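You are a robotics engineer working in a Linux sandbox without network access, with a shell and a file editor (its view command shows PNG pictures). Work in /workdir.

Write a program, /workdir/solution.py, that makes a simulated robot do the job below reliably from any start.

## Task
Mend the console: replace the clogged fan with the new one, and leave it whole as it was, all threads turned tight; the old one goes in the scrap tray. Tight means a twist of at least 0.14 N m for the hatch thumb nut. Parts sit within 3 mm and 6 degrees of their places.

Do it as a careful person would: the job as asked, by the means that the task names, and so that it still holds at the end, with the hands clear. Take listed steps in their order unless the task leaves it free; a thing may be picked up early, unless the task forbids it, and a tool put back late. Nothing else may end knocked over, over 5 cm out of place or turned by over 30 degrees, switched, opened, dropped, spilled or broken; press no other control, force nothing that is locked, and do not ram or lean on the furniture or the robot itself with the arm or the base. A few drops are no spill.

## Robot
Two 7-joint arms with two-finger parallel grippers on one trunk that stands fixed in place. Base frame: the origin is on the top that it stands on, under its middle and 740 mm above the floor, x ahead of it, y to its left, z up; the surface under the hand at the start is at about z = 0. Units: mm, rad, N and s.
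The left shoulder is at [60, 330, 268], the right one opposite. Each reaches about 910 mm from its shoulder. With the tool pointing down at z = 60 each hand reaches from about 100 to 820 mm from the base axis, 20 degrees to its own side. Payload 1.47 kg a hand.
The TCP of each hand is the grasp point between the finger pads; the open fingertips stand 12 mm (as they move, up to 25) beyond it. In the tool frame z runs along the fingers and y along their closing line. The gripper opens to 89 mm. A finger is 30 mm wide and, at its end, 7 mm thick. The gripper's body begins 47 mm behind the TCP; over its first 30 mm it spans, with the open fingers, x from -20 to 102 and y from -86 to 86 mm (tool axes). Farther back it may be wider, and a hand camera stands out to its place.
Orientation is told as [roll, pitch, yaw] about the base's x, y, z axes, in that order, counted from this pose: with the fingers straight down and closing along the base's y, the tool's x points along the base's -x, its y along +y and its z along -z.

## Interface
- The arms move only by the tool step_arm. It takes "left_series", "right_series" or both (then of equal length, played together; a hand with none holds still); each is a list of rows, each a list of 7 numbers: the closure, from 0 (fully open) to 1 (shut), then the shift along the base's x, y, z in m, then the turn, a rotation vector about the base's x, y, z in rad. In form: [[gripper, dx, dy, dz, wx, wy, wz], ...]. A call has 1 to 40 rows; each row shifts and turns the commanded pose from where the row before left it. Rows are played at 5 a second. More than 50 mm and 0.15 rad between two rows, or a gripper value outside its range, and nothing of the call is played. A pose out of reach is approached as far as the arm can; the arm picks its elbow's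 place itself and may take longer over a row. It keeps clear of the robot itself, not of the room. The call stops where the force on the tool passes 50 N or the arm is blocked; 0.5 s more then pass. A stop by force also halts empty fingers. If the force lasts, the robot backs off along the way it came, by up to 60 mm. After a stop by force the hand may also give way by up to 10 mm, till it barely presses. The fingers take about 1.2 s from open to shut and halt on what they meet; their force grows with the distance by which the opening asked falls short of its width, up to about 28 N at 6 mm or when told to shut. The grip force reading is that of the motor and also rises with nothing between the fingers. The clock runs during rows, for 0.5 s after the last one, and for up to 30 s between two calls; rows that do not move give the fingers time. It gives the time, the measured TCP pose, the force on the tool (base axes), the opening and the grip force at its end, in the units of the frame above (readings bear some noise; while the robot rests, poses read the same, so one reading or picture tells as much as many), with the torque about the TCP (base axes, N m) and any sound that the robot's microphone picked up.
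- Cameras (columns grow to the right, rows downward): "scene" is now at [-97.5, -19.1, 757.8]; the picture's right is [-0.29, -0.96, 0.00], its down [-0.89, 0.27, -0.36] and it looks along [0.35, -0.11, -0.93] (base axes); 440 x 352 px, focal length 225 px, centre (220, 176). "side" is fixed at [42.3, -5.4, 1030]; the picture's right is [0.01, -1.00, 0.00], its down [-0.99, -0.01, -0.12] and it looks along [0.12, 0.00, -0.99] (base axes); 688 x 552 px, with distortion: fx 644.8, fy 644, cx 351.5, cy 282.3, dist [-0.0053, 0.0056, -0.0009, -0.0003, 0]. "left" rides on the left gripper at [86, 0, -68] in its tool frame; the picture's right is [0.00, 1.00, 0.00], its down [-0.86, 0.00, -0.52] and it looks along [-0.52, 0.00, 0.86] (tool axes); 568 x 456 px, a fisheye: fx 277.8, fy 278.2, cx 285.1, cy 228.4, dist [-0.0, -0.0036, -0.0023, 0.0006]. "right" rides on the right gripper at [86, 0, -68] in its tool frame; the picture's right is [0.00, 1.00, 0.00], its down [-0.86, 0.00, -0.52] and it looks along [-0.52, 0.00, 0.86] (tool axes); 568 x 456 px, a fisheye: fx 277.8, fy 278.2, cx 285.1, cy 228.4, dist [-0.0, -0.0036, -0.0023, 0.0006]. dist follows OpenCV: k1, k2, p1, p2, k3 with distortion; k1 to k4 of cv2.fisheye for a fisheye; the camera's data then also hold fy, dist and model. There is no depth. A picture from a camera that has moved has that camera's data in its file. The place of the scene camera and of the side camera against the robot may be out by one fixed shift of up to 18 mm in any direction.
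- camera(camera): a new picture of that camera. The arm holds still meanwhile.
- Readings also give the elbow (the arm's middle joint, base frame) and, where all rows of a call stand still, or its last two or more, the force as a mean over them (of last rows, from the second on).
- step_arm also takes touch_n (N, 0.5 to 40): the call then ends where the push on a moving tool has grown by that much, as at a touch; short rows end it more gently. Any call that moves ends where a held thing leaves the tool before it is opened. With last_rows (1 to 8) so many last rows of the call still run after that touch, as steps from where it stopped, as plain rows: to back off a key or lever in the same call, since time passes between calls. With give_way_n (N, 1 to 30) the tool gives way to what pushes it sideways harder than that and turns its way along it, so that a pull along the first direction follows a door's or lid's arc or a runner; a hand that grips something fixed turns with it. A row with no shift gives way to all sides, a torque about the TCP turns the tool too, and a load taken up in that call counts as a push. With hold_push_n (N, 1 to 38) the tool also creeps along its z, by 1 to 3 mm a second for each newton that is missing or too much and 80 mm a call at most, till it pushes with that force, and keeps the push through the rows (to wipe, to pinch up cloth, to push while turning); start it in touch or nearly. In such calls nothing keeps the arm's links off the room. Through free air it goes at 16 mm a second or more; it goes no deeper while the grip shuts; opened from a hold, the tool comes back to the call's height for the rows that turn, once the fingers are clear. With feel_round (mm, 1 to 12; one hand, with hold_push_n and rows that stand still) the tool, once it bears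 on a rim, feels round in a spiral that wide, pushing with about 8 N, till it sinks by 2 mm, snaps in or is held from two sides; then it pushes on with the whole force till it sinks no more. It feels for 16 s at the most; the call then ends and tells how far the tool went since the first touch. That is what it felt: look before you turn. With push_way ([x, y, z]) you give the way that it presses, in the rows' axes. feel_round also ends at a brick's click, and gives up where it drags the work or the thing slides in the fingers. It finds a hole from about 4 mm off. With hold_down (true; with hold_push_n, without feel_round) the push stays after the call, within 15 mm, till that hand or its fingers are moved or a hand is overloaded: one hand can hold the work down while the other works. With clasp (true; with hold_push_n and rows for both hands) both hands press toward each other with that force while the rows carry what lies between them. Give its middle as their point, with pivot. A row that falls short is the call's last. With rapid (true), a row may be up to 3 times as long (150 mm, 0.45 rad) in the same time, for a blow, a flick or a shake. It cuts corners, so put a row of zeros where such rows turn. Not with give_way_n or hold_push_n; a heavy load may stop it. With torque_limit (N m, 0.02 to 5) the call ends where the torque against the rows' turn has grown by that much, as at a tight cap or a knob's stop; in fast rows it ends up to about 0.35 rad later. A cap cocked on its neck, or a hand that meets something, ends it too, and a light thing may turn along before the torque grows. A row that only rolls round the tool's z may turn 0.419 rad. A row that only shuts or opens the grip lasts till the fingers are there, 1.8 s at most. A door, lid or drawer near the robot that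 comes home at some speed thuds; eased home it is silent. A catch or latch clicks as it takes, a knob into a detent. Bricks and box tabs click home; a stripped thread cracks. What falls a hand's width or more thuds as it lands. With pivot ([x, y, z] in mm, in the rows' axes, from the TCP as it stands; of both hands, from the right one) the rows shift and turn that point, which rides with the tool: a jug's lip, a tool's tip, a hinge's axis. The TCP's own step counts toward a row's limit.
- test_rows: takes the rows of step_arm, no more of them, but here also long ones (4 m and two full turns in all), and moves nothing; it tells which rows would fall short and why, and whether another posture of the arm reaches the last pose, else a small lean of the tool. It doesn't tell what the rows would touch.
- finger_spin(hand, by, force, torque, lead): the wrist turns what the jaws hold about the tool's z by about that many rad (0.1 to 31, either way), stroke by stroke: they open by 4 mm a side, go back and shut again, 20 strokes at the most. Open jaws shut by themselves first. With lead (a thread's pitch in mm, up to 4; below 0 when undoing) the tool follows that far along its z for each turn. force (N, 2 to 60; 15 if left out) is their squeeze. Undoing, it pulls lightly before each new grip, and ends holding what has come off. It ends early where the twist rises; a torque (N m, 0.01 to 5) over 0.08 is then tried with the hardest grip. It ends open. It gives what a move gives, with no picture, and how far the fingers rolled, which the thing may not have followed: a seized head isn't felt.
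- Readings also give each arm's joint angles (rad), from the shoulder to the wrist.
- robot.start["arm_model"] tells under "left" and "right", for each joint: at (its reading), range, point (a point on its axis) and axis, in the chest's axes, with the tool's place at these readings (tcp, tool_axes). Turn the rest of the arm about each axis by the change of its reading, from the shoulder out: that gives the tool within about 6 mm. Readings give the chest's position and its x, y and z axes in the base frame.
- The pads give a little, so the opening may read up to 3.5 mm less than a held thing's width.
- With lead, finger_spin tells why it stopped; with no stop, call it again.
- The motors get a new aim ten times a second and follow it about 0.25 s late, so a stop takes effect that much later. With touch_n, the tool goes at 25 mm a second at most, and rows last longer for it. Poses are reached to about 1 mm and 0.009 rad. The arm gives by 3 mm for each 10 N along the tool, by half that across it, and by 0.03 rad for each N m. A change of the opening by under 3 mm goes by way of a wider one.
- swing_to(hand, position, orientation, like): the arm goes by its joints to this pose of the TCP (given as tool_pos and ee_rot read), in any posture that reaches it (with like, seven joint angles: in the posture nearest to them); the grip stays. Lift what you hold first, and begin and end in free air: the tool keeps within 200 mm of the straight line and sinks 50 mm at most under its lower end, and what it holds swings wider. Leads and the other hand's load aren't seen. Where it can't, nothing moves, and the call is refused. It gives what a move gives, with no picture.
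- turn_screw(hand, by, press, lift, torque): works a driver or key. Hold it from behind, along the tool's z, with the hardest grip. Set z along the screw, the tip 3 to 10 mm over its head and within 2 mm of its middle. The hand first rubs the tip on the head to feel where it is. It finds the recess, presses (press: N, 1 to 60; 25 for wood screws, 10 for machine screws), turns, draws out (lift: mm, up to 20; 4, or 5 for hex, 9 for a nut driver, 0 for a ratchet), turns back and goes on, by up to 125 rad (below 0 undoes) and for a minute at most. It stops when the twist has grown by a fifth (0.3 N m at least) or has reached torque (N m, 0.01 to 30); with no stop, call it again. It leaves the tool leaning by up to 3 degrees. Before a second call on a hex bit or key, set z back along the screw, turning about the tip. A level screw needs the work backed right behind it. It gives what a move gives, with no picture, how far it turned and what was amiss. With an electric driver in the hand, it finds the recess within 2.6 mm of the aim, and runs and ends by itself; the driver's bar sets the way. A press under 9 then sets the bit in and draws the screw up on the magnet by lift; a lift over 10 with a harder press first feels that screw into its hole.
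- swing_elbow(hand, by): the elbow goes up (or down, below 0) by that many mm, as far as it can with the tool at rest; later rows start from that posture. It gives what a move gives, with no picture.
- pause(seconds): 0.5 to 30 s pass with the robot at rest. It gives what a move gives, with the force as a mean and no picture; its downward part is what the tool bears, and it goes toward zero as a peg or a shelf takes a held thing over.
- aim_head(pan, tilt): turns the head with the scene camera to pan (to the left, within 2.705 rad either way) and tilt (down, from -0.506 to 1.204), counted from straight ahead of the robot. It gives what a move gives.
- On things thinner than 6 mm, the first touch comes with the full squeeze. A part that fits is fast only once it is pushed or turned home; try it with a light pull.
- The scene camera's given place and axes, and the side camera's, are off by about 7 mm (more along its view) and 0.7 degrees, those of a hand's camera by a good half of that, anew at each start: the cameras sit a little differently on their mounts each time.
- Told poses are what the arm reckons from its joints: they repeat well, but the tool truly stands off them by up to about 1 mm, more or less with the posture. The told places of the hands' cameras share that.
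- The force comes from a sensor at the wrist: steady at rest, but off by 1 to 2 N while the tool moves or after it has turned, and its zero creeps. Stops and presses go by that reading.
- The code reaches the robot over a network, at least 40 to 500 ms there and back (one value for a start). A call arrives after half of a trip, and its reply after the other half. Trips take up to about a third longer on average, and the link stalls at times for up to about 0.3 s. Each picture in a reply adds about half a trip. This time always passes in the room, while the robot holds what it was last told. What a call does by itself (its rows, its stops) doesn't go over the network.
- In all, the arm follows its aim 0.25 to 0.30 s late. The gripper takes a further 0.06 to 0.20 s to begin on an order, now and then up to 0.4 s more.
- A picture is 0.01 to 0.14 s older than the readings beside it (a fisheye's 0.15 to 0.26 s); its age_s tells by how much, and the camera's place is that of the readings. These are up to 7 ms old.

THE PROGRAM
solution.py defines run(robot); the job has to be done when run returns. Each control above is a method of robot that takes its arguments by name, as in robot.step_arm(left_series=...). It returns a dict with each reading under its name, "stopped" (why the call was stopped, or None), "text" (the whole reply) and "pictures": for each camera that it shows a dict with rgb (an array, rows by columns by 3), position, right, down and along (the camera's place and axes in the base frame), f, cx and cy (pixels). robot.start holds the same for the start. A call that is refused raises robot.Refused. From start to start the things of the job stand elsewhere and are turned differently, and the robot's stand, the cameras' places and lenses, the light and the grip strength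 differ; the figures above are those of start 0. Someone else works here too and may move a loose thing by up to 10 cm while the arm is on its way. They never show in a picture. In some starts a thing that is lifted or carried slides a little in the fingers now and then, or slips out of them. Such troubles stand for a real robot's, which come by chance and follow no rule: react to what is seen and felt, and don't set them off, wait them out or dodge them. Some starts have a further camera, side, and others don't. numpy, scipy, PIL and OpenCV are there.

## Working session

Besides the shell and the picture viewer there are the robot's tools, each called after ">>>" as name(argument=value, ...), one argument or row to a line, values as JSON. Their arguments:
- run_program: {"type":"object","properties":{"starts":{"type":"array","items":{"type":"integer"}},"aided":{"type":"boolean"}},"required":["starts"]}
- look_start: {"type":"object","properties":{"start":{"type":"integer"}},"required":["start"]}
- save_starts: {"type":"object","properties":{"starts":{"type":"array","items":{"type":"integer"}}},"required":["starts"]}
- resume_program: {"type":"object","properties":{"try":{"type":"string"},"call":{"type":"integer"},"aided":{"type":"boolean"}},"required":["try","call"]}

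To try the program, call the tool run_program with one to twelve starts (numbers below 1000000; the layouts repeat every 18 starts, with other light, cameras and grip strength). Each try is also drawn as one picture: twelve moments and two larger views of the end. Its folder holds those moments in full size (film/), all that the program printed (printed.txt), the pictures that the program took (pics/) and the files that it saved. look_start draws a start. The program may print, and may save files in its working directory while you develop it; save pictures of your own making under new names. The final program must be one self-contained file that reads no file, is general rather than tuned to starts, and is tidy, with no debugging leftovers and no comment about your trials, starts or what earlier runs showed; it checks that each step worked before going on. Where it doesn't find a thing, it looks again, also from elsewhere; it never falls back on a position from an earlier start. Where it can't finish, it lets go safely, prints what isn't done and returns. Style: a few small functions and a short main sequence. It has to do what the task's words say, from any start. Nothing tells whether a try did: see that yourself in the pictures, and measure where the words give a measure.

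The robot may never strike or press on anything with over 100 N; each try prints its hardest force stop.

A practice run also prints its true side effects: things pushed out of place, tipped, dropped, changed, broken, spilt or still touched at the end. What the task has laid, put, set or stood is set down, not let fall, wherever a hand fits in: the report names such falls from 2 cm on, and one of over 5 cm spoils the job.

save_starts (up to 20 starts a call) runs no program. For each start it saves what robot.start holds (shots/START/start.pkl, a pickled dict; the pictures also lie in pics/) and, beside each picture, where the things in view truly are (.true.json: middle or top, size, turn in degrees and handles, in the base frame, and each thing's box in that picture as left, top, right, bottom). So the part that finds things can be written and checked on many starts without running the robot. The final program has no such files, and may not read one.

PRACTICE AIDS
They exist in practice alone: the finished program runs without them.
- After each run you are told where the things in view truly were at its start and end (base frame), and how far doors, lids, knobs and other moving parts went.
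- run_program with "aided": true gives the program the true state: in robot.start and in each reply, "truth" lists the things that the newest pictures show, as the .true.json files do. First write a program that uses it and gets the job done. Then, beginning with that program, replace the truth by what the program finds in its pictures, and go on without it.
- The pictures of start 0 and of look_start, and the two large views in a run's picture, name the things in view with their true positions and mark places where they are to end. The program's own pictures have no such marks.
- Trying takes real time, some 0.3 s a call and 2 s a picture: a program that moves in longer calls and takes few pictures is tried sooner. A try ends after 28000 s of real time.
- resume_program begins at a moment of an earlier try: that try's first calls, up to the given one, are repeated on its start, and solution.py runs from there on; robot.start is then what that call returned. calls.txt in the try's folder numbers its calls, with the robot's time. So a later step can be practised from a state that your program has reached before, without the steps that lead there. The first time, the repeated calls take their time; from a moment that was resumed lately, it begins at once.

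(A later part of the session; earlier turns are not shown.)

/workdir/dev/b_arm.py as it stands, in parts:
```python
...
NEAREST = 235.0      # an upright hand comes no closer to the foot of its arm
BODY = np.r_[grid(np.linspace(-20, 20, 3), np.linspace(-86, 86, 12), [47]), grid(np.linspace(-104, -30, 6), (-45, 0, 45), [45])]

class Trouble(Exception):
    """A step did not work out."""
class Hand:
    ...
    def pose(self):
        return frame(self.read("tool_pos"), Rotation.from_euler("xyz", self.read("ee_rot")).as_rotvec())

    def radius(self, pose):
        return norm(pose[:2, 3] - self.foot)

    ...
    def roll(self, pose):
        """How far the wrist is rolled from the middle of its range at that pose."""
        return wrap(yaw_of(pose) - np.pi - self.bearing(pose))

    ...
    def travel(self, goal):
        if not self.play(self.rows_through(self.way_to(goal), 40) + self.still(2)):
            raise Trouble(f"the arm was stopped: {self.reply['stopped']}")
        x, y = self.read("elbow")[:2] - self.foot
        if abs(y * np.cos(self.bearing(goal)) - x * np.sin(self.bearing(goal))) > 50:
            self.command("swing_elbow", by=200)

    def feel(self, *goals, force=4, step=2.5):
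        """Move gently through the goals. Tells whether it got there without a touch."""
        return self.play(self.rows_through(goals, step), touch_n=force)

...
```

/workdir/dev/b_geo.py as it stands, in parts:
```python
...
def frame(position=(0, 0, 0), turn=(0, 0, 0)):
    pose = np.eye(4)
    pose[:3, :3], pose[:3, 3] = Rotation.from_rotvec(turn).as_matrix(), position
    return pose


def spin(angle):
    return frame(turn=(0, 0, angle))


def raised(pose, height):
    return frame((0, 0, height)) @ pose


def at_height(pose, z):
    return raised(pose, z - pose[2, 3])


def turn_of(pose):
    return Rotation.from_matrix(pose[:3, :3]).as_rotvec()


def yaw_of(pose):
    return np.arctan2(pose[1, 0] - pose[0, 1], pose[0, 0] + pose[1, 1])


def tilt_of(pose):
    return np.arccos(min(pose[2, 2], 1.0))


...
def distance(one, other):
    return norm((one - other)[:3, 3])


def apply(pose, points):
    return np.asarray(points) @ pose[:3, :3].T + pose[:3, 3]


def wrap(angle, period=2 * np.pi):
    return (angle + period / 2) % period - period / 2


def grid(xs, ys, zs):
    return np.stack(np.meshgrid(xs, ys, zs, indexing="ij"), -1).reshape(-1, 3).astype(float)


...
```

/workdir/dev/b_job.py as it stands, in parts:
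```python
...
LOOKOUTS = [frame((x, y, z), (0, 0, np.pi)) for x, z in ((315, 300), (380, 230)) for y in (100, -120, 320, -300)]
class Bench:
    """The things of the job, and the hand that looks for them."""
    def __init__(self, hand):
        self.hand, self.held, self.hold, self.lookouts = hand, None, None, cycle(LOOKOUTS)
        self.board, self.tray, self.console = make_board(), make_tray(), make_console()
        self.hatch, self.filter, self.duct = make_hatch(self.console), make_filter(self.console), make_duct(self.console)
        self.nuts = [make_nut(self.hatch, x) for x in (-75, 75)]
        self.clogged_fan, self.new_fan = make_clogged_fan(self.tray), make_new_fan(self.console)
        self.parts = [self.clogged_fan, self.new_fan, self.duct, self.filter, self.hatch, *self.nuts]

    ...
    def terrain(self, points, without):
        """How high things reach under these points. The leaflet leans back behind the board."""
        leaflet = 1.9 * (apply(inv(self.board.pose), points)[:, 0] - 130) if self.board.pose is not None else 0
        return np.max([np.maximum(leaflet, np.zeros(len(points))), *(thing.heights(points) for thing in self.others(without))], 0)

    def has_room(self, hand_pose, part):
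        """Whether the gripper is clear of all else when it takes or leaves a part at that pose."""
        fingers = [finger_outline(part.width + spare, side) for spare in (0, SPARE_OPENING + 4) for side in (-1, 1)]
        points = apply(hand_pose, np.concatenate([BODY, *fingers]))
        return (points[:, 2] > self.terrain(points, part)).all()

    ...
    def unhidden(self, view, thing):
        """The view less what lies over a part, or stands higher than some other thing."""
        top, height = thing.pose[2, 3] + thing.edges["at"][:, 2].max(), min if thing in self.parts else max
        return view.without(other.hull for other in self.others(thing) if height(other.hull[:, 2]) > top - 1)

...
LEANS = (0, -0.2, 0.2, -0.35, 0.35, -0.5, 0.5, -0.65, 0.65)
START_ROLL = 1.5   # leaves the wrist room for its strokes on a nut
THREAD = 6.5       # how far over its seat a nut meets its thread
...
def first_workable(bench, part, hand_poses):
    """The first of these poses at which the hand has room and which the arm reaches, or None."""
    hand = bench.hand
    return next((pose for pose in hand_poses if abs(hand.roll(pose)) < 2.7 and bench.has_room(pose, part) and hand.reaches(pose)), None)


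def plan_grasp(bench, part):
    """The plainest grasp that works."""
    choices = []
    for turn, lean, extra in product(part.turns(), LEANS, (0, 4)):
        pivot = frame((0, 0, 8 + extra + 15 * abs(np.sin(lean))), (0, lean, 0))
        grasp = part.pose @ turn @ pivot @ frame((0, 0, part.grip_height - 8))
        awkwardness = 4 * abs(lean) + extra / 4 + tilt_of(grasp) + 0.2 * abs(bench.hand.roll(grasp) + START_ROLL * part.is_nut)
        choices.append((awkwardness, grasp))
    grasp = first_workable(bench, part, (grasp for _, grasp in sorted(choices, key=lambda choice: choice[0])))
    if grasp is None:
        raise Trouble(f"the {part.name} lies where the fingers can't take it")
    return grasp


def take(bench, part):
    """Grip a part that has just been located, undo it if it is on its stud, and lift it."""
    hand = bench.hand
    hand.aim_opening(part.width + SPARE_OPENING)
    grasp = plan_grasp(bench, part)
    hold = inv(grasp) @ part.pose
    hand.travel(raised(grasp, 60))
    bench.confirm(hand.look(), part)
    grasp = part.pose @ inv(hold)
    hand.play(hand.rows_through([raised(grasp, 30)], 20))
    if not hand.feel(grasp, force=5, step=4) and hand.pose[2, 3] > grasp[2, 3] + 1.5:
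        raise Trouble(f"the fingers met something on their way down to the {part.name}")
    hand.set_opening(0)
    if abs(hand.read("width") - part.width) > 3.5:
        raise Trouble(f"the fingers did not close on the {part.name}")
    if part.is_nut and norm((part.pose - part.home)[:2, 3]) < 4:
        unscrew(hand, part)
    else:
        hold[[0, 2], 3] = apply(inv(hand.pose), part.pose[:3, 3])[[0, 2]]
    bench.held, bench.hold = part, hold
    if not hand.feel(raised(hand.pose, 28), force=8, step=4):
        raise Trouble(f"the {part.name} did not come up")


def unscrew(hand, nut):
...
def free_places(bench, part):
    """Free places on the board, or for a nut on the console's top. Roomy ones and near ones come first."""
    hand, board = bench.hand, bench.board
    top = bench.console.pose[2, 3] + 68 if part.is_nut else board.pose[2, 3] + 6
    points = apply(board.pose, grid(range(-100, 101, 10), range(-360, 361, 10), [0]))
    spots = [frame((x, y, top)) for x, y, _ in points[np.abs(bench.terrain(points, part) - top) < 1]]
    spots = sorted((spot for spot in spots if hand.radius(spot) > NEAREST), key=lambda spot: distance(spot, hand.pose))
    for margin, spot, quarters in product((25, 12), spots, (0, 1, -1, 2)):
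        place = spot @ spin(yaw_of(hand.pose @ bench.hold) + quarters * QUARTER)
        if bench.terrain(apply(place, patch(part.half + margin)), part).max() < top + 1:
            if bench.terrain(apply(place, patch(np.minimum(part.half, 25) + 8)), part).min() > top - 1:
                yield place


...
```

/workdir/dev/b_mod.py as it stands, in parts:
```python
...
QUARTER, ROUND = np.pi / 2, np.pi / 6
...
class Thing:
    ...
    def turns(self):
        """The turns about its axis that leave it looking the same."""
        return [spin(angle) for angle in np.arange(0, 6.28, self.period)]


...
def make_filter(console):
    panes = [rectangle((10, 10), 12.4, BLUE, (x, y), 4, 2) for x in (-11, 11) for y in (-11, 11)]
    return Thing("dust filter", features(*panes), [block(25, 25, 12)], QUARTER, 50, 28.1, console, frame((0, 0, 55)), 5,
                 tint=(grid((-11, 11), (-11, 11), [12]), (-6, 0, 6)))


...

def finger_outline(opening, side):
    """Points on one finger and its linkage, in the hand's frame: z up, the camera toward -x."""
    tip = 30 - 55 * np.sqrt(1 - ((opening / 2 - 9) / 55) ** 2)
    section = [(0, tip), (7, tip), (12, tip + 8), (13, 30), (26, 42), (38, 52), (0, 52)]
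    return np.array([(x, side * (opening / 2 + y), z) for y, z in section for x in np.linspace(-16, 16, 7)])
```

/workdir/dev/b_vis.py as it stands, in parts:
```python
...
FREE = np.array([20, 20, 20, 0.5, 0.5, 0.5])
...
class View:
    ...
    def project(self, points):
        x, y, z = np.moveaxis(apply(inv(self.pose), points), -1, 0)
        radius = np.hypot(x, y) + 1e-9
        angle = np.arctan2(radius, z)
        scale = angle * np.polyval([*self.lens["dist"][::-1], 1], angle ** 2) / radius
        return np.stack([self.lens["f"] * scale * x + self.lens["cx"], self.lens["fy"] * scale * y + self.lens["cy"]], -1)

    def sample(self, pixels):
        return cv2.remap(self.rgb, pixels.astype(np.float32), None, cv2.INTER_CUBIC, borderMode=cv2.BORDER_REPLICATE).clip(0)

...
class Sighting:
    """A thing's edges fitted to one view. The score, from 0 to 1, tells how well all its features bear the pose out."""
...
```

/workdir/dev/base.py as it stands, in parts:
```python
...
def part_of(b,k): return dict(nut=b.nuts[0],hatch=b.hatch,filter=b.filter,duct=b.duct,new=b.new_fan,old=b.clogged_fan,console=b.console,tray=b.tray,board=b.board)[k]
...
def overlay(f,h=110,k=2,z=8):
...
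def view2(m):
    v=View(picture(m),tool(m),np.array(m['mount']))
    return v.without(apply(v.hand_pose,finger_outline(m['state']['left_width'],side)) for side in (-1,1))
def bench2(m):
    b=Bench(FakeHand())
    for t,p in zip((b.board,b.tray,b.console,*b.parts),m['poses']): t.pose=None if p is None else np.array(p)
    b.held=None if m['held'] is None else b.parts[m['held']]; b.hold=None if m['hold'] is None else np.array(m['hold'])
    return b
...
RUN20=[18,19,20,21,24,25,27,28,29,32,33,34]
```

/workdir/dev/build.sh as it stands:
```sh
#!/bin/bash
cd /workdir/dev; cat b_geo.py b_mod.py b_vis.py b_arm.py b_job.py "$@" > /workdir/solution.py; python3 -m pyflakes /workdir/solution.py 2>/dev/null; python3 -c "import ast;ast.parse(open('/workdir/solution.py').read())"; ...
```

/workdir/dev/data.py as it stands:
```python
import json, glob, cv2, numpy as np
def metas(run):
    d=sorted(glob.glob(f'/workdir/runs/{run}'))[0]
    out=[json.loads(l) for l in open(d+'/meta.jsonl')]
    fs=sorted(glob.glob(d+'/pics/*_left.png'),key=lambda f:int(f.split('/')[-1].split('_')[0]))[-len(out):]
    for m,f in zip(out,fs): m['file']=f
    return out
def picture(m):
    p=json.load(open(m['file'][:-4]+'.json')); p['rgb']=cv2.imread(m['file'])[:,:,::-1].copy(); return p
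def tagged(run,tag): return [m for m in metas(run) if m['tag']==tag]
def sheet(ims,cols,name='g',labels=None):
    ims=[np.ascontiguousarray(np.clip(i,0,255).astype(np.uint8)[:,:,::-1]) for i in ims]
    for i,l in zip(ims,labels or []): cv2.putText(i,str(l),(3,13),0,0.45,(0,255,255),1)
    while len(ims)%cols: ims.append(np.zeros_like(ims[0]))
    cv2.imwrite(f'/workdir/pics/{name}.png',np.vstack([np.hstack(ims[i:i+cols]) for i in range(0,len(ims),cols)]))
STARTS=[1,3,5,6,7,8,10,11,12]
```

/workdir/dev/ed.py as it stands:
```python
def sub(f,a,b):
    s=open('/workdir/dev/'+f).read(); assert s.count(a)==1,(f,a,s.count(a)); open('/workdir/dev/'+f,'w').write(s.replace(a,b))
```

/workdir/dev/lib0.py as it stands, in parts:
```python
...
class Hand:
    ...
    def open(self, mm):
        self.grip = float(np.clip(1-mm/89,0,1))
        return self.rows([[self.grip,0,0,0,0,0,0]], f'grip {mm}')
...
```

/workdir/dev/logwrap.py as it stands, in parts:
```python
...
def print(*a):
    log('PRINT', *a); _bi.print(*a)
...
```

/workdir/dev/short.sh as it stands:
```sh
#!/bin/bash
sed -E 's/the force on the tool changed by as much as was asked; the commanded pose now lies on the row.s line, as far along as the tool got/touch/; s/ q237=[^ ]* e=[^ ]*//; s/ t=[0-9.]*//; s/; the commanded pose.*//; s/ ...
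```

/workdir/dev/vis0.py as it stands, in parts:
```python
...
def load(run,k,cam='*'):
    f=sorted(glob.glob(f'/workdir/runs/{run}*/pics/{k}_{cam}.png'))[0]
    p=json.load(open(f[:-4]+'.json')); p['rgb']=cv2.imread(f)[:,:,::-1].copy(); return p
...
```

```bash
cd /workdir/dev; ./short.sh ../runs/023_start7/log.txt | grep -a -E 'STEP|PRINT|locate|plan_grasp' | cut -c1-200 | head -60
```

```text
=== STEP stow_right_arm t 0.0
=== STEP survey t 0.0
   > locate scrap tray [256.7 -275.0 5.9] yaw 0.0 tilt 0.0 TRUE [257.0, -275.0, 20.0] yaw -90.0 tilt 0 ERR 0.3 0.7s
   > locate new fan [198.7 242.9 5.8] yaw -31.0 tilt 0.0 TRUE [199.0, 243.0, 14.0] yaw -121.0 tilt 0 ERR 0.8 0.1s
=== STEP set_aside thumb nut t 60.5
   > locate thumb nut [287.2 -80.2 77.0] yaw 88.5 tilt 0.0 TRUE [287.0, -80.0, 85.0] yaw -90.0 tilt 0 ERR 0.6 0.1s
   > plan_grasp [287.2 -80.2 103.5] yaw 28.5 tilt 0.0 roll -1.58 0.0s
=== STEP set_aside thumb nut t 254.7
   > locate thumb nut [287.0 70.1 77.0] yaw 86.7 tilt 0.0 TRUE [287.0, 70.0, 85.0] yaw -90.0 tilt 0 ERR 0.5 0.1s
   > plan_grasp [287.0 70.1 103.5] yaw 56.7 tilt 0.0 roll -1.30 0.0s
=== STEP set_aside hatch t 453.1
   > locate hatch [287.1 -5.1 74.0] yaw 90.1 tilt 0.0 TRUE [287.0, -5.0, 84.0] yaw -90.0 tilt 0 ERR 0.5 0.1s
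   > plan_grasp [287.1 -5.1 103.5] yaw 90.1 tilt 0.0 roll -0.59 0.0s
=== STEP set_aside dust filter t 482.4
   > locate dust filter [287.1 -5.0 61.0] yaw 0.2 tilt 0.0 TRUE [287.0, -5.0, 67.0] yaw -90.0 tilt 0 ERR 0.1 0.1s
   > plan_grasp [287.1 -5.0 89.1] yaw 90.2 tilt 0.0 roll -0.59 0.0s
=== STEP set_aside air duct t 509.8
   > locate air duct [287.2 -5.1 49.0] yaw 0.2 tilt 0.0 TRUE [287.0, -5.0, 57.0] yaw -90.0 tilt 0 ERR 0.2 0.1s
   > plan_grasp [287.2 -5.1 72.6] yaw 90.2 tilt 0.0 roll -0.59 0.0s
PRINT Trying again: the arm was stopped: stopped in row 17: the held thing left the tool
   > locate air duct [371.4 -300.1 6.2] yaw 0.0 tilt 0.0 TRUE [371.0, -300.0, 14.0] yaw -90.0 tilt 0 ERR 0.5 2.7s
   > plan_grasp [371.4 -300.1 29.8] yaw 90.0 tilt 0.0 roll -0.46 0.0s
=== STEP put_in_place clogged fan t 562.9
   > locate scrap tray [257.0 -274.9 5.8] yaw 0.0 tilt 0.0 TRUE [257.0, -275.0, 20.0] yaw -90.0 tilt 0 ERR 0.2 0.1s
   > locate clogged fan [287.3 -5.2 34.0] yaw -0.1 tilt 0.0 TRUE [287.0, -5.0, 42.0] yaw -90.0 tilt 0 ERR 0.6 0.1s
   > plan_grasp [287.3 -5.2 58.6] yaw 89.9 tilt 0.0 roll -0.60 0.0s
   > locate clogged fan [259.9 -275.3 9.8] yaw 0.1 tilt 0.0 TRUE [260.0, -275.0, 18.0] yaw -90.0 tilt 0 ERR 0.8 0.2s
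=== STEP put_in_place new fan t 623.0
   > locate console [287.0 -5.2 6.1] yaw 0.1 tilt 0.0 TRUE - 0.1s
   > locate new fan [199.1 242.8 5.8] yaw -31.2 tilt 0.0 TRUE [199.0, 243.0, 14.0] yaw -121.0 tilt 0 ERR 0.8 0.1s
   > plan_grasp [201.9 241.1 33.0] yaw 148.8 tilt 11.5 roll 0.02 0.0s
PRINT Trying again: there is no free place for the new fan.
   > locate console [287.0 -5.0 5.9] yaw 0.1 tilt 0.0 TRUE - 0.1s
   > locate new fan [199.5 242.6 5.8] yaw -30.8 tilt 0.0 TRUE [199.0, 243.0, 14.0] yaw -121.0 tilt 0 ERR 1.0 0.1s
   > plan_grasp [202.3 240.9 33.0] yaw 149.2 tilt 11.5 roll 0.02 0.0s
PRINT Trying again: there is no free place for the new fan.
   > locate console [286.9 -5.0 6.1] yaw 0.1 tilt 0.0 TRUE - 0.1s
   > locate new fan [199.0 242.6 5.8] yaw -31.2 tilt 0.0 TRUE [199.0, 243.0, 14.0] yaw -121.0 tilt 0 ERR 0.8 0.1s
   > plan_grasp [201.8 240.9 33.0] yaw 148.8 tilt 11.5 roll 0.02 0.0s
PRINT Trying again: there is no free place for the new fan.
   > locate console [287.0 -5.1 6.1] yaw 0.1 tilt 0.0 TRUE - 0.1s
   > locate new fan [199.2 242.1 5.8] yaw -31.2 tilt 0.0 TRUE [199.0, 242.0, 14.0] yaw -121.0 tilt 0 ERR 0.7 0.1s
   > plan_grasp [202.0 240.4 33.0] yaw 148.8 tilt 11.5 roll 0.02 0.0s
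PRINT Trying again: there is no free place for the new fan.
   > locate console [286.7 -5.3 6.1] yaw 0.1 tilt 0.0 TRUE - 0.1s
   > locate new fan [199.5 242.2 5.8] yaw -31.6 tilt 0.0 TRUE [200.0, 242.0, 14.0] yaw -122.0 tilt 0 ERR 0.9 0.1s
   > plan_grasp [202.3 240.4 33.0] yaw 148.4 tilt 11.5 roll 0.01 0.0s
PRINT Trying again: there is no free place for the new fan.
   > locate console [287.0 -5.1 6.1] yaw 0.1 tilt 0.0 TRUE - 0.1s
   > locate new fan [199.8 242.3 5.8] yaw -31.7 tilt 0.0 TRUE [200.0, 242.0, 14.0] yaw -122.0 tilt 0 ERR 0.8 0.1s
   > plan_grasp [202.6 240.6 33.0] yaw 148.3 tilt 11.5 roll 0.01 0.0s
PRINT Trying again: there is no free place for the new fan.
   > locate console [286.9 -5.3 6.1] yaw 0.1 tilt 0.0 TRUE - 0.1s
   > locate new fan [199.4 242.9 5.8] yaw -31.7 tilt 0.0 TRUE [200.0, 243.0, 14.0] yaw -122.0 tilt 0 ERR 1.0 0.1s
   > plan_grasp [202.2 241.1 33.0] yaw 148.3 tilt 11.5 roll 0.01 0.0s
PRINT Trying again: there is no free place for the new fan.
PRINT Stopped, as it went wrong too often. Not done: put the new fan in its place; put the air duct in its place; put the dust filter in its place; put the hatch in its place; put the thumb nut in its
```

```bash
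cd /workdir/runs; for d in 020_* 021_* 022_* 023_*; do s=${d##*start}; grep -a -A22 'locate new fan' $d/log.txt | grep -a 'plan_grasp' | grep -a -v 'tilt 0.0' | head -1 | sed "s/^/$d L$((s%18)) /"; done; cd ../dev; ./short.sh ../runs/023_start4/log.txt | grep -a -E 'STEP|PRINT|locate|plan_grasp' | cut -c1-200 | sed -n '14,50p'
```

```text
020_start27 L9    > plan_grasp [177.6 224.4 31.9] yaw 92.2 tilt 14.5 roll -0.80 0.0s
020_start29 L11    > plan_grasp [192.9 272.3 33.2] yaw 123.8 tilt 11.5 roll -0.57 0.0s
023_start36 L0    > plan_grasp [119.6 207.2 30.7] yaw 83.1 tilt 14.4 roll -0.57 0.0s
023_start37 L1    > plan_grasp [176.0 243.1 32.8] yaw 73.0 tilt 23.8 roll -1.23 0.1s
023_start39 L3    > plan_grasp [66.0 193.5 27.2] yaw 109.0 tilt 11.5 roll 0.29 0.0s
023_start50 L14    > plan_grasp [213.2 261.9 33.1] yaw 177.0 tilt 11.5 roll 0.37 0.0s
023_start51 L15    > plan_grasp [150.4 223.5 33.0] yaw 176.8 tilt 11.5 roll 0.81 0.0s
023_start7 L7    > plan_grasp [201.9 241.1 33.0] yaw 148.8 tilt 11.5 roll 0.02 0.0s
=== STEP set_aside dust filter t 496.3
   > locate dust filter [286.1 45.0 61.0] yaw 0.1 tilt 0.0 TRUE [287.0, 45.0, 67.0] yaw -90.0 tilt 0 ERR 0.9 98.3s
   > plan_grasp [286.1 45.0 89.1] yaw 90.1 tilt 0.0 roll -0.67 0.0s
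=== STEP set_aside air duct t 653.9
   > locate air duct [286.4 45.1 49.0] yaw 0.1 tilt 0.0 TRUE [287.0, 45.0, 57.0] yaw -90.0 tilt 0 ERR 0.7 0.1s
   > plan_grasp [286.4 45.1 72.6] yaw 90.1 tilt 0.0 roll -0.67 0.0s
=== STEP put_in_place clogged fan t 684.0
   > locate scrap tray [256.4 -224.5 5.9] yaw 0.1 tilt 0.0 TRUE [257.0, -225.0, 20.0] yaw -90.0 tilt 0 ERR 0.7 0.1s
   > locate clogged fan [286.5 45.3 34.0] yaw 0.1 tilt 0.0 TRUE [287.0, 45.0, 42.0] yaw -90.0 tilt 0 ERR 0.8 0.1s
   > plan_grasp [286.5 45.3 58.6] yaw 90.1 tilt 0.0 roll -0.67 0.0s
PRINT Trying again: the arm was stopped: stopped in row 7: the held thing left the tool
   > locate scrap tray [256.6 -224.5 5.8] yaw 0.0 tilt 0.0 TRUE [257.0, -225.0, 20.0] yaw -90.0 tilt 0 ERR 0.7 0.1s
   > locate clogged fan [286.3 44.8 34.0] yaw -0.2 tilt 0.0 TRUE [287.0, 45.0, 42.0] yaw -90.0 tilt 0 ERR 0.9 4.6s
   > plan_grasp [286.3 44.8 58.6] yaw 89.8 tilt 0.0 roll -0.67 0.0s
   > locate clogged fan [257.4 -225.2 9.8] yaw 0.2 tilt 0.0 TRUE [258.0, -225.0, 18.0] yaw -90.0 tilt 0 ERR 1.0 0.1s
=== STEP put_in_place new fan t 768.3
   > locate console [286.4 45.4 6.1] yaw 0.1 tilt 0.0 TRUE - 0.1s
   > locate new fan [221.3 192.1 6.0] yaw 28.9 tilt 0.0 TRUE [222.0, 192.0, 14.0] yaw -61.0 tilt 0 ERR 0.9 0.1s
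   > plan_grasp [221.3 192.1 30.6] yaw 118.9 tilt 0.0 roll -0.36 0.0s
   > locate new fan [286.6 45.4 34.2] yaw -0.1 tilt 0.0 TRUE [287.0, 45.0, 42.0] yaw -90.0 tilt 0 ERR 0.6 0.1s
=== STEP put_in_place air duct t 818.4
   > locate console [286.2 45.3 6.2] yaw 0.1 tilt 0.0 TRUE - 0.1s
   > locate air duct [370.8 -249.4 6.1] yaw -0.1 tilt 0.0 TRUE [371.0, -250.0, 14.0] yaw -90.0 tilt 0 ERR 0.7 0.1s
   > plan_grasp [370.8 -249.4 29.7] yaw 89.9 tilt 0.0 roll -0.49 0.0s
   > locate air duct [286.2 45.4 49.2] yaw 0.1 tilt 0.0 TRUE [287.0, 45.0, 57.0] yaw -90.0 tilt 0 ERR 0.9 0.1s
=== STEP put_in_place dust filter t 864.8
   > locate console [286.3 45.3 6.2] yaw 0.1 tilt 0.0 TRUE - 0.1s
   > locate dust filter [371.5 -168.8 6.1] yaw -0.0 tilt 0.0 TRUE [372.0, -169.0, 12.0] yaw -90.0 tilt 0 ERR 0.5 0.1s
   > plan_grasp [371.5 -168.8 34.2] yaw 90.0 tilt 0.0 roll -0.56 0.0s
PRINT Trying again: the dust filter could not be made out clearly.
   > locate console [286.3 45.1 6.2] yaw 0.2 tilt 0.0 TRUE - 0.1s
PRINT Trying again: the dust filter could not be made out clearly.
   > locate console [286.2 45.3 6.2] yaw 0.1 tilt 0.0 TRUE - 0.1s
PRINT Trying again: the dust filter could not be made out clearly.
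   > locate console [286.1 45.3 6.1] yaw 0.1 tilt 0.0 TRUE - 0.1s
   > locate dust filter [286.6 45.0 61.1] yaw 0.3 tilt 0.0 TRUE [287.0, 45.0, 67.0] yaw -90.0 tilt 0 ERR 0.4 132.3s
=== STEP put_in_place hatch t 1702.8
```

```bash
cd /workdir/dev; ./short.sh ../runs/023_start4/log.txt | grep -a -A60 'STEP set_aside dust filter' | grep -a -E 'sight|merge|locate|^#[0-9]+ PIC' | cut -c1-170 | head -40; cat > t42.py <<'E'
from base import *
ims=[];lab=[]
for m in tagged('023_start4','set_aside dust filter')[:6]:
    b=bench2(m); v=b.unhidden(view2(m),b.filter); g=b.filter.home
    f=Sighting(v,b.filter.edges,g,FREE)
    pts,w=b.filter.tint
    t=np.log(v.sample(v.project(apply(f.pose,pts))[None])[0]+16)
    print(m['n'],round(f.score,2),f.pose[:3,3],'tint',t.mean(0)@w,np.exp(t.mean(0))-16)
    ims.append(overlay(f,110,2)); lab.append(m['n'])
sheet(ims,3,labels=lab)
E
python3 t42.py
```

```text
#80 PIC 19
   > sight dust filter NOT SEEN TRUE [287.0, 45.0, 67.0] yaw -90.0 tilt 0 ERR 0.8 23.3s
#82 PIC 20
   > sight dust filter 0.98 [286.3 44.9 61.2] yaw -0.1 tilt 0.5 0.0s
#84 PIC 21
   > sight dust filter NOT SEEN TRUE [287.0, 45.0, 67.0] yaw -90.0 tilt 0 ERR 0.8 23.2s
#86 PIC 22
   > sight dust filter 0.98 [286.4 45.0 60.9] yaw -0.0 tilt 0.5 0.0s
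#88 PIC 23
   > sight dust filter NOT SEEN TRUE [287.0, 45.0, 67.0] yaw -90.0 tilt 0 ERR 0.6 25.7s
#90 PIC 24
   > sight dust filter 0.98 [286.3 45.0 61.0] yaw 0.0 tilt 0.5 0.0s
#92 PIC 25
   > sight dust filter 0.98 [286.1 45.1 60.8] yaw 0.2 tilt 0.3 0.0s
#94 PIC 26
   > sight dust filter NOT SEEN TRUE [287.0, 45.0, 67.0] yaw -90.0 tilt 0 ERR 0.9 25.7s
#96 PIC 27
   > sight dust filter 0.98 [286.3 44.7 61.2] yaw 0.1 tilt 0.4 0.0s
#98 PIC 28
   > sight dust filter 0.98 [286.2 44.8 60.7] yaw 0.0 tilt 0.0 0.0s
#100 PIC 29
   > sight dust filter 0.98 [286.5 45.2 60.9] yaw 0.1 tilt 0.4 0.0s
   > merge [286.1 45.0 60.3] yaw 0.1 tilt 0.5 0.0s
   > locate dust filter [286.1 45.0 61.0] yaw 0.1 tilt 0.0 TRUE [287.0, 45.0, 67.0] yaw -90.0 tilt 0 ERR 0.9 98.3s
#103 PIC 30
#114 PIC 31
   > sight air duct 0.96 [286.2 45.1 49.4] yaw 0.1 tilt 0.2 0.0s
#116 PIC 32
   > sight air duct 0.93 [286.4 45.3 49.4] yaw 0.0 tilt 0.1 0.0s
   > merge [286.4 45.1 49.6] yaw 0.1 tilt 0.1 0.0s
   > locate air duct [286.4 45.1 49.0] yaw 0.1 tilt 0.0 TRUE [287.0, 45.0, 57.0] yaw -90.0 tilt 0 ERR 0.7 0.1s
80 0.98 [286.59  45.05  60.96] tint 0.9202451705932617 [60.66 71.54 73.37]
82 0.98 [286.33  44.86  61.23] tint 1.1854448318481445 [120.1  141.87 149.82]
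84 0.98 [286.42  44.8   61.06] tint 0.9951696395874023 [72.14 84.8  88.05]
86 0.98 [286.43  45.01  60.96] tint 1.2095890045166016 [ 97.6  116.2  122.97]
88 0.98 [286.43  45.1   60.98] tint 0.8727951049804688 [69.52 80.92 82.91]
90 0.98 [286.27  45.02  60.99] tint 1.1609373092651367 [109.95 129.39 136.84]
```

View /workdir/pics/g.png

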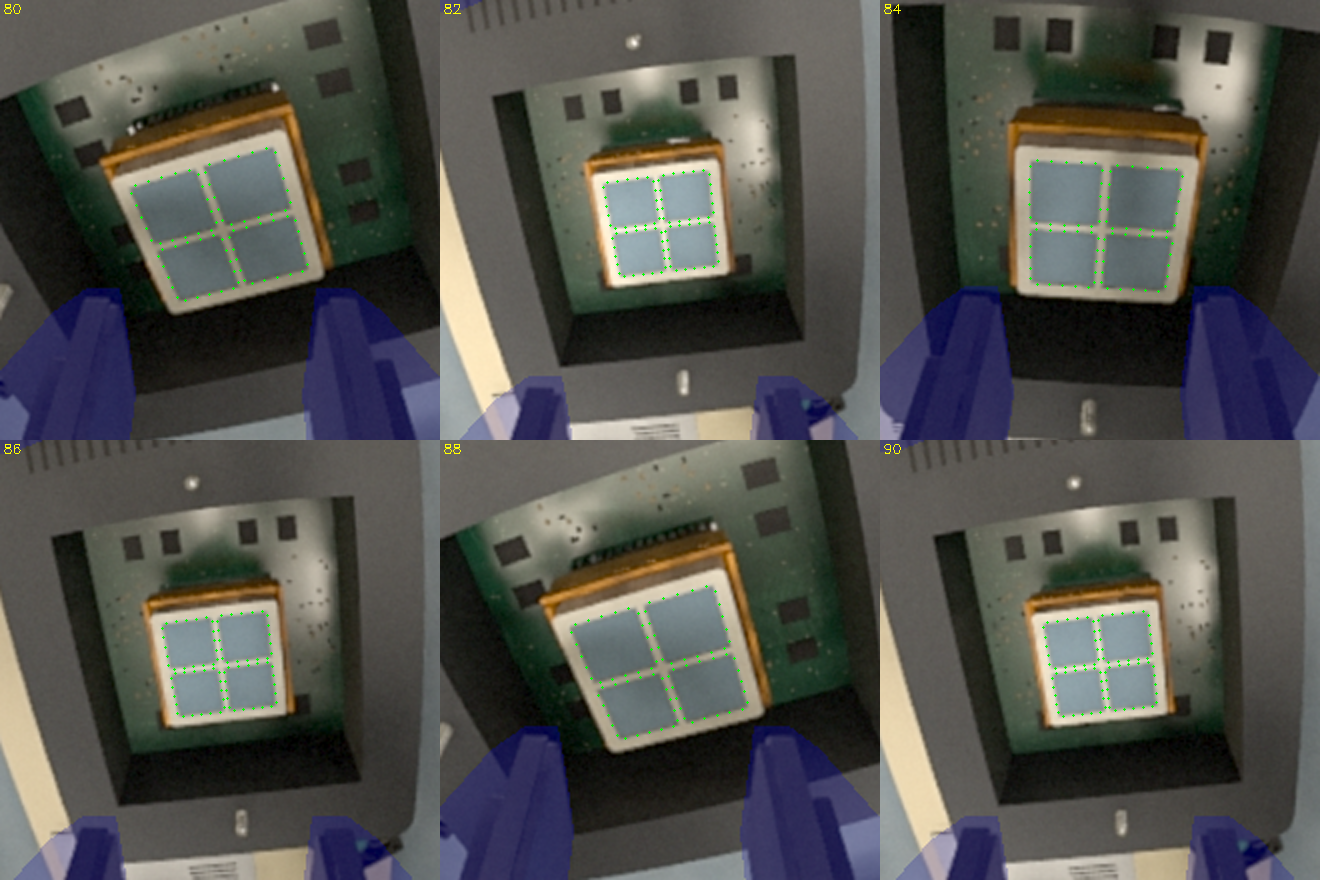

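```bash
cd /workdir/dev; cat > t43.py <<'E'
from base import *
runs=[f'020_start{s}' for s in RUN20]+[f'023_start{s}' for s in (2,4,7,10,13,36,37,39,50,51,52,53)]
for r in runs:
    res=collections.defaultdict(list); 
    for m in metas(r):
        if 'poses' not in m or m['held'] is not None: continue
        b=bench2(m)
        for k in ('filter','duct','new'):
            p=part_of(b,k)
            if p.pose is None or p.name not in m['tag'] and not (k=='new' and m['tag']=='survey'): continue
            v=view2(m); f=Sighting(v,p.edges,p.pose,FREE)
            if f.score<.75: continue
            c=lambda pts: np.log(v.sample(v.project(apply(f.pose,pts))[None])[0]+16).mean(0)
            pts,w=p.tint; res[k].append(c(pts)@w)
            if k=='filter': res['rel'].append((c(pts)-c(np.array([(23,11,12),(-23,11,12),(11,23,12),(11,-23,12),(0,0,12)])))@(-1,0,1))
    print(r,{k:(len(x),round(min(x),2),round(max(x),2)) for k,x in sorted(res.items())})
E
python3 t43.py | sed 's/np.float[0-9]*//g'
```

```text
020_start18 {'duct': (3, (2.71), (3.1)), 'filter': (3, (2.1), (2.16)), 'new': (11, (-0.06), (2.35)), 'rel': (3, (0.4), (0.41))}
020_start19 {'new': (53, (0.96), (2.46))}
020_start20 {'new': (94, (1.55), (2.16))}
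020_start21 {'new': (154, (0.24), (2.33))}
020_start24 {'new': (37, (1.63), (2.3))}
020_start25 {'new': (77, (1.45), (2.32))}
020_start27 {'duct': (8, (2.47), (3.05)), 'filter': (8, (2.03), (2.29)), 'new': (20, (-0.04), (2.32)), 'rel': (8, (0.41), (0.43))}
020_start28 {'duct': (8, (2.76), (3.44)), 'filter': (9, (1.53), (1.79)), 'new': (9, (2.05), (2.2)), 'rel': (9, (0.29), (0.43))}
020_start29 {'duct': (8, (2.41), (3.21)), 'filter': (8, (1.77), (1.98)), 'new': (23, (-0.06), (2.33)), 'rel': (8, (0.4), (0.42))}
020_start32 {'new': (80, (-0.08), (2.38))}
020_start33 {'duct': (3, (3.22), (3.33)), 'filter': (3, (1.46), (1.51)), 'new': (24, (-0.08), (2.27)), 'rel': (3, (0.4), (0.41))}
020_start34 {'duct': (3, (2.79), (3.14)), 'filter': (3, (1.84), (1.91)), 'new': (15, (2.03), (2.3)), 'rel': (3, (0.41), (0.42))}
023_start2 {'duct': (8, (2.65), (3.25)), 'filter': (8, (1.67), (1.82)), 'new': (9, (2.02), (2.3)), 'rel': (8, (0.4), (0.42))}
023_start4 {'duct': (8, (2.81), (3.74)), 'filter': (70, (0.81), (1.21)), 'new': (7, (2.05), (2.15)), 'rel': (70, (0.4), (0.43))}
023_start7 {'duct': (5, (2.33), (3.08)), 'filter': (3, (2.28), (2.44)), 'new': (37, (2.06), (2.44)), 'rel': (3, (0.4), (0.42))}
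023_start10 {'duct': (8, (2.1), (2.94)), 'filter': (9, (2.3), (2.69)), 'new': (9, (2.32), (2.54)), 'rel': (9, (0.36), (0.45))}
023_start13 {'duct': (8, (2.69), (3.48)), 'filter': (24, (1.24), (1.65)), 'new': (9, (2.07), (2.25)), 'rel': (24, (0.4), (0.43))}
023_start36 {'duct': (8, (2.64), (3.62)), 'filter': (8, (1.18), (1.43)), 'new': (10, (2.05), (2.21)), 'rel': (8, (0.4), (0.43))}
023_start37 {'duct': (8, (2.53), (3.29)), 'filter': (8, (1.73), (1.93)), 'new': (7, (2.11), (2.26)), 'rel': (8, (0.41), (0.43))}
023_start39 {'duct': (7, (2.52), (3.34)), 'filter': (8, (1.56), (1.87)), 'new': (11, (2.09), (2.37)), 'rel': (8, (0.39), (0.43))}
023_start50 {'duct': (8, (2.56), (3.2)), 'filter': (24, (1.39), (1.75)), 'new': (11, (1.96), (2.1)), 'rel': (24, (0.4), (0.43))}
023_start51 {'duct': (3, (2.73), (3.19)), 'filter': (3, (1.97), (2.0)), 'new': (29, (2.08), (2.33)), 'rel': (3, (0.41), (0.42))}
023_start52 {'duct': (9, (2.41), (3.0)), 'filter': (10, (2.16), (2.35)), 'new': (6, (2.2), (2.35)), 'rel': (10, (0.41), (0.42))}
023_start53 {'duct': (8, (2.45), (3.19)), 'filter': (9, (1.5), (1.72)), 'new': (6, (1.98), (2.16)), 'rel': (9, (0.35), (0.44))}
```

```bash
cd /workdir; ls shots | head -30 | tr '\n' ' '; ls shots/0 shots/0/pics; python3 - <<'E'
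import json,glob
for s in range(18):
    T={}
    for f in glob.glob(f'/workdir/shots/{s}/pics/*.true.json'):
        d=json.load(open(f))
        for t in (d if isinstance(d,list) else d.get('things',[])):
            if 'centre' in t: T[t['name']]=(t['centre'],t.get('yaw'))
    print(s,{k:v for k,v in T.items() if k not in('hatch thumb nut','game console','scrap tray','beige kit board')})
E
```

```text
0 1 10 11 12 13 14 15 16 17 2 3 4 5 6 7 8 9 shots/0:
pics
start.pkl

shots/0/pics:
000_left.json
000_left.png
000_left.true.json
000_right.json
000_right.png
000_right.true.json
000_scene.json
000_scene.png
000_scene.true.json
000_side.json
000_side.png
000_side.true.json
0 {'new fan': ([123.0, 210.0, 11.0], -8.0), 'service hatch': ([237.0, 45.0, 83.0], -90.0), 'console leaflet': ([524.0, 101.0, 133.0], -94.0), 'insulating tape': ([610.0, -260.0, 10.0], -90.0)}
1 {'new fan': ([182.0, 248.0, 12.0], 160.0), 'service hatch': ([287.0, 95.0, 83.0], -90.0), 'console leaflet': ([571.0, 190.0, 133.0], -92.0), 'insulating tape': ([660.0, -210.0, 10.0], -90.0), 'mug': ([630.0, -350.0, 48.0], -50.0)}
2 {'new fan': ([215.0, 225.0, 14.0], -34.0), 'service hatch': ([287.0, -5.0, 83.0], -90.0), 'console leaflet': ([570.0, -13.0, 133.0], -87.0), 'mug': ([630.0, -450.0, 48.0], -50.0), 'insulating tape': ([660.0, -310.0, 10.0], -90.0)}
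3 {'new fan': ([65.0, 197.0, 8.0], -161.0), 'service hatch': ([237.0, 45.0, 83.0], -90.0), 'console leaflet': ([537.0, 7.0, 133.0], -95.0), 'insulating tape': ([610.0, -260.0, 10.0], -90.0)}
4 {'new fan': ([222.0, 192.0, 14.0], -61.0), 'service hatch': ([287.0, 45.0, 83.0], -90.0), 'console leaflet': ([583.0, 130.0, 133.0], -93.0)}
5 {'new fan': ([259.0, 246.0, 14.0], -171.0), 'service hatch': ([287.0, -5.0, 83.0], -90.0), 'console leaflet': ([555.0, -43.0, 133.0], -87.0), 'insulating tape': ([660.0, -310.0, 10.0], -90.0), 'mug': ([630.0, -450.0, 48.0], -50.0)}
6 {'new fan': ([356.0, 287.0, 14.0], 179.0), 'service hatch': ([287.0, 145.0, 83.0], -90.0), 'console leaflet': ([575.0, 104.0, 133.0], -88.0), 'insulating tape': ([660.0, -160.0, 10.0], -90.0), 'mug': ([630.0, -300.0, 48.0], -50.0)}
7 {'new fan': ([199.0, 243.0, 14.0], -121.0), 'service hatch': ([287.0, -5.0, 83.0], -90.0), 'console leaflet': ([577.0, 131.0, 133.0], -81.0)}
8 {'new fan': ([274.0, 227.0, 14.0], -45.0), 'service hatch': ([287.0, 45.0, 83.0], -90.0), 'console leaflet': ([622.0, 98.0, 133.0], -92.0), 'insulating tape': ([660.0, -260.0, 10.0], -90.0), 'mug': ([630.0, -400.0, 48.0], -50.0)}
9 {'new fan': ([182.0, 228.0, 12.0], -177.0), 'service hatch': ([287.0, -5.0, 83.0], -90.0), 'console leaflet': ([579.0, 27.0, 133.0], -81.0)}
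10 {'new fan': ([262.0, 239.0, 14.0], -97.0), 'service hatch': ([237.0, 45.0, 83.0], -90.0), 'console leaflet': ([537.0, 82.0, 133.0], -98.0)}
11 {'new fan': ([191.0, 273.0, 14.0], 124.0), 'service hatch': ([237.0, 45.0, 83.0], -90.0), 'console leaflet': ([537.0, 55.0, 133.0], -94.0), 'insulating tape': ([610.0, -260.0, 10.0], -90.0), 'mug': ([580.0, -400.0, 48.0], -50.0)}
12 {'new fan': ([305.0, 318.0, 14.0], 70.0), 'service hatch': ([287.0, 95.0, 83.0], -90.0), 'console leaflet': ([597.0, 118.0, 133.0], -90.0), 'insulating tape': ([660.0, -210.0, 10.0], -90.0)}
13 {'new fan': ([270.0, 218.0, 14.0], -13.0), 'service hatch': ([287.0, -5.0, 83.0], -90.0), 'console leaflet': ([565.0, 87.0, 133.0], -96.0), 'insulating tape': ([660.0, -310.0, 10.0], -90.0), 'mug': ([630.0, -450.0, 48.0], -50.0)}
14 {'new fan': ([210.0, 262.0, 14.0], -3.0), 'service hatch': ([237.0, 45.0, 83.0], -90.0), 'console leaflet': ([509.0, 36.0, 133.0], -90.0), 'insulating tape': ([610.0, -260.0, 10.0], -90.0)}
15 {'new fan': ([147.0, 224.0, 14.0], 177.0), 'service hatch': ([237.0, 45.0, 83.0], -90.0), 'console leaflet': ([540.0, 169.0, 133.0], -97.0), 'insulating tape': ([610.0, -260.0, 10.0], -90.0)}
16 {'new fan': ([282.0, 195.0, 14.0], -112.0), 'service hatch': ([237.0, 45.0, 83.0], -90.0), 'console leaflet': ([541.0, 32.0, 133.0], -98.0), 'insulating tape': ([610.0, -260.0, 10.0], -90.0), 'mug': ([580.0, -400.0, 48.0], -50.0)}
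17 {'new fan': ([252.0, 189.0, 14.0], 17.0), 'service hatch': ([237.0, 45.0, 83.0], -90.0), 'console leaflet': ([533.0, 147.0, 133.0], -98.0), 'insulating tape': ([610.0, -260.0, 10.0], -90.0), 'mug': ([580.0, -400.0, 48.0], -50.0)}
```

```bash
cd /workdir/dev; cp -r /workdir/dev /tmp/dev_backup_v2; python3 - <<'E'
from ed import sub
sub('b_mod.py','''QUARTER, 50, 28.1, console, frame((0, 0, 55)), 5,
                 tint=(grid((-11, 11), (-11, 11), [12]), (-6, 0, 6)))''','''QUARTER, 50, 28.1, console, frame((0, 0, 55)), 5)''')
sub('b_mod.py','''def finger_outline(opening, side):
    """Points on one finger and its linkage, in the hand's frame: z up, the camera toward -x."""
    tip = 30 - 55 * np.sqrt(1 - ((opening / 2 - 9) / 55) ** 2)
    section = [(0, tip), (7, tip), (12, tip + 8), (13, 30), (26, 42), (38, 52), (0, 52)]
    return np.array([(x, side * (opening / 2 + y), z) for y, z in section for x in np.linspace(-16, 16, 7)])
''','''def finger_outline(opening, side, knuckle=()):
    """Points on one finger and its linkage, in the hand's frame: z up, the camera toward -x."""
    tip = 30 - 55 * np.sqrt(1 - ((opening / 2 - 9) / 55) ** 2)
    section = [(0, tip), (7, tip), (12, tip + 8), (13, 30), (26, 42), (38, 52), (0, 52), *knuckle]
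    return np.array([(x, side * (opening / 2 + y), z) for y, z in section for x in np.linspace(-16, 16, 7)])
''')
sub('b_arm.py','''BODY = np.r_''','''KNUCKLE = [(y, y) for y in range(16, 47, 5)]  # the room that a finger's linkage needs, outward and upward
BODY = np.r_''')
sub('b_job.py','finger_outline(part.width + spare, side) for','finger_outline(part.width + spare, side, KNUCKLE) for')
sub('b_job.py','''        self.hand, self.held, self.hold, self.lookouts = hand, None, None, cycle(LOOKOUTS)
''','''        self.hand, self.held, self.hold, self.lookouts, self.failed_grasps = hand, None, None, cycle(LOOKOUTS), []
''')
sub('b_job.py','''def plan_grasp(bench, part):
    """The plainest grasp that works."""
    choices = []
    for turn, lean, extra in product(part.turns(), LEANS, (0, 4)):
        pivot = frame((0, 0, 8 + extra + 15 * abs(np.sin(lean))), (0, lean, 0))
        grasp = part.pose @ turn @ pivot @ frame((0, 0, part.grip_height - 8))
        awkwardness = 4 * abs(lean) + extra / 4 + tilt_of(grasp) + 0.2 * abs(bench.hand.roll(grasp) + START_ROLL * part.is_nut)
        choices.append((awkwardness, grasp))
''','''def plan_grasp(bench, part):
    """The plainest grasp that works: square to the part, with the wrist away from the arm's foot, and not one that has failed."""
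    hand, choices = bench.hand, []
    for turn, lean, extra in product(part.turns(), LEANS, (0, 4)):
        pivot = frame((0, 0, 8 + extra + 15 * abs(np.sin(lean))), (0, lean, 0))
        grasp = part.pose @ turn @ pivot @ frame((0, 0, part.grip_height - 8))
        slant = 4 * abs(lean) + extra / 4 + tilt_of(grasp) + 0.2 * abs(hand.roll(grasp) + START_ROLL * part.is_nut)
        cramp = max(0, 200 - hand.radius(grasp @ frame((0, 0, 200)))) / 15
        failures = sum(distance(grasp, failed) < 10 and norm(turn_of(inv(grasp) @ failed)) < 0.1 for failed in bench.failed_grasps)
        choices.append((slant + cramp + 3 * failures, grasp))
''')
sub('b_job.py','''    hold = inv(grasp) @ part.pose
    hand.travel(raised(grasp, 60))''','''    hold = inv(grasp) @ part.pose
    bench.failed_grasps.append(grasp)  # until it has worked
    hand.travel(raised(grasp, 60))''')
sub('b_job.py','''    if not hand.feel(grasp, force=5, step=4) and hand.pose[2, 3] > grasp[2, 3] + 1.5:
        raise Trouble(f"the fingers met something on their way down to the {part.name}")
''','''    hand.feel(grasp, force=5, step=4)
    if hand.pose[2, 3] > grasp[2, 3] + 2:
        raise Trouble(f"the fingers did not get down to the {part.name}")
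''')
sub('b_job.py','''        raise Trouble(f"the {part.name} did not come up")
''','''        raise Trouble(f"the {part.name} did not come up")
    bench.failed_grasps.pop()
''')
sub('b_job.py','''    points = apply(board.pose, grid(range(-100, 101, 10), range(-360, 361, 10), [0]))
    spots = [frame((x, y, top)) for x, y, _ in points[np.abs(bench.terrain(points, part) - top) < 1]]
    spots = sorted((spot for spot in spots if hand.radius(spot) > NEAREST), key=lambda spot: distance(spot, hand.pose))
    for margin, spot, quarters in product((25, 12), spots, (0, 1, -1, 2)):
        place = spot @ spin(yaw_of(hand.pose @ bench.hold) + quarters * QUARTER)
''','''    points = apply(board.pose, grid(range(-100, 101, 10), range(-360, 361, 10), [0]))
    spots = [frame((x, y, top)) for x, y, _ in points[np.abs(bench.terrain(points, part) - top) < 1]]
    spots = sorted((spot for spot in spots if NEAREST < hand.radius(spot) < FARTHEST), key=lambda spot: distance(spot, hand.pose))
    yaw = yaw_of(hand.pose @ bench.hold)
    square_yaw = yaw + wrap(yaw_of(board.pose) - yaw, QUARTER)
    for margin, spot, quarters in product(MARGINS, spots, (0, 1, -1, 2)):
        place = spot @ spin(square_yaw + quarters * QUARTER)
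''')
sub('b_job.py','''START_ROLL = 1.5 ''','''MARGINS = (25, 12, 6)  # left free round a part that is set down
START_ROLL = 1.5 ''')
sub('b_arm.py','''KNUCKLE =''','''FARTHEST = 690.0
KNUCKLE =''')
E
cat > t44.py <<'E'
from base import *
import glob
class FH(Hand):
    def __init__(s): s.foot=np.array([60,330.]); s.p=np.eye(4); s.n=0
    pose=property(lambda s:s.p)
    def reaches(s,g): s.n+=1; return s.radius(g@frame((0,0,200)))>172 and s.radius(g)<700
def layout(s):
    T={}
    for f in glob.glob(f'/workdir/shots/{s}/pics/*.true.json'):
        d=json.load(open(f))
        for t in (d if isinstance(d,list) else d.get('things',[])):
            if 'centre' in t: T[t['name']]=t
    W=frame((*T['service hatch']['centre'][:2],6)); b=Bench(FH())
    b.console.pose=W.copy(); b.board.pose=at_height(W@frame((25,15,0)),0); b.tray.pose=W@frame((-30,-270,0))
    for p in (b.duct,b.filter,b.hatch,*b.nuts): p.pose=p.home
    b.clogged_fan.pose=b.new_fan.home; t=T['new fan']; b.new_fan.pose=frame((*t['centre'][:2],6),(0,0,np.radians(t['yaw'])))
    return b
def move(b,p):
    g=plan_grasp(b,p); b.hand.p=raised(g,28); b.hold=inv(g)@p.pose
    goal=first_workable(b,p,(pl@inv(b.hold) for pl in free_places(b,p)))
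    if goal is None: return 'NONE'
    p.pose=goal@b.hold
    return '%s(%.0f,%.0f,%.0f)'%(p.name[:1] if p.is_nut else p.name.split()[-1],*(p.pose-b.console.pose)[:2,3],np.degrees(yaw_of(p.pose)))+('L%.2f'%tilt_of(g) if tilt_of(g)>.01 else '')
def nup(b,p):
    return sum(abs(b.hand.roll(g))<2.7 and b.has_room(g,p) for g in (p.pose@t@frame((0,0,p.grip_height)) for t in p.turns()))
if __name__=='__main__':
  for s in range(18):
    b=layout(s); t0=time.time()
    out=[move(b,p) for p in (*b.nuts,b.hatch,b.filter,b.duct)]
    out.append(move(b,b.new_fan))
    print(s,b.console.pose[:2,3],' '.join(out),[nup(b,p) for p in (*b.nuts,b.hatch,b.filter,b.duct,b.new_fan)],b.hand.n,'%.1fs'%(time.time()-t0))
E
python3 t44.py | sed -E 's/np.int64\(([0-9]+)\)/\1/g'
```

```text
0 [237.  45.] t(-5,-125,90) t(45,-125,90) hatch(45,195,180) filter(75,-215,0) duct(85,-295,0) fan(55,325,-0)L0.35 [10, 11, 1, 2, 3, 3] 12 3.6sTraceback (most recent call last):
  File "/workdir/dev/t44.py", line 30, in <module>
    out.append(move(b,b.new_fan))
               ~~~~^^^^^^^^^^^^^
  File "/workdir/dev/t44.py", line 19, in move
    g=plan_grasp(b,p); b.hand.p=raised(g,28); b.hold=inv(g)@p.pose
  File "<string>", line 194, in plan_grasp
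base.Trouble: the new fan lies where the fingers can't take it
```

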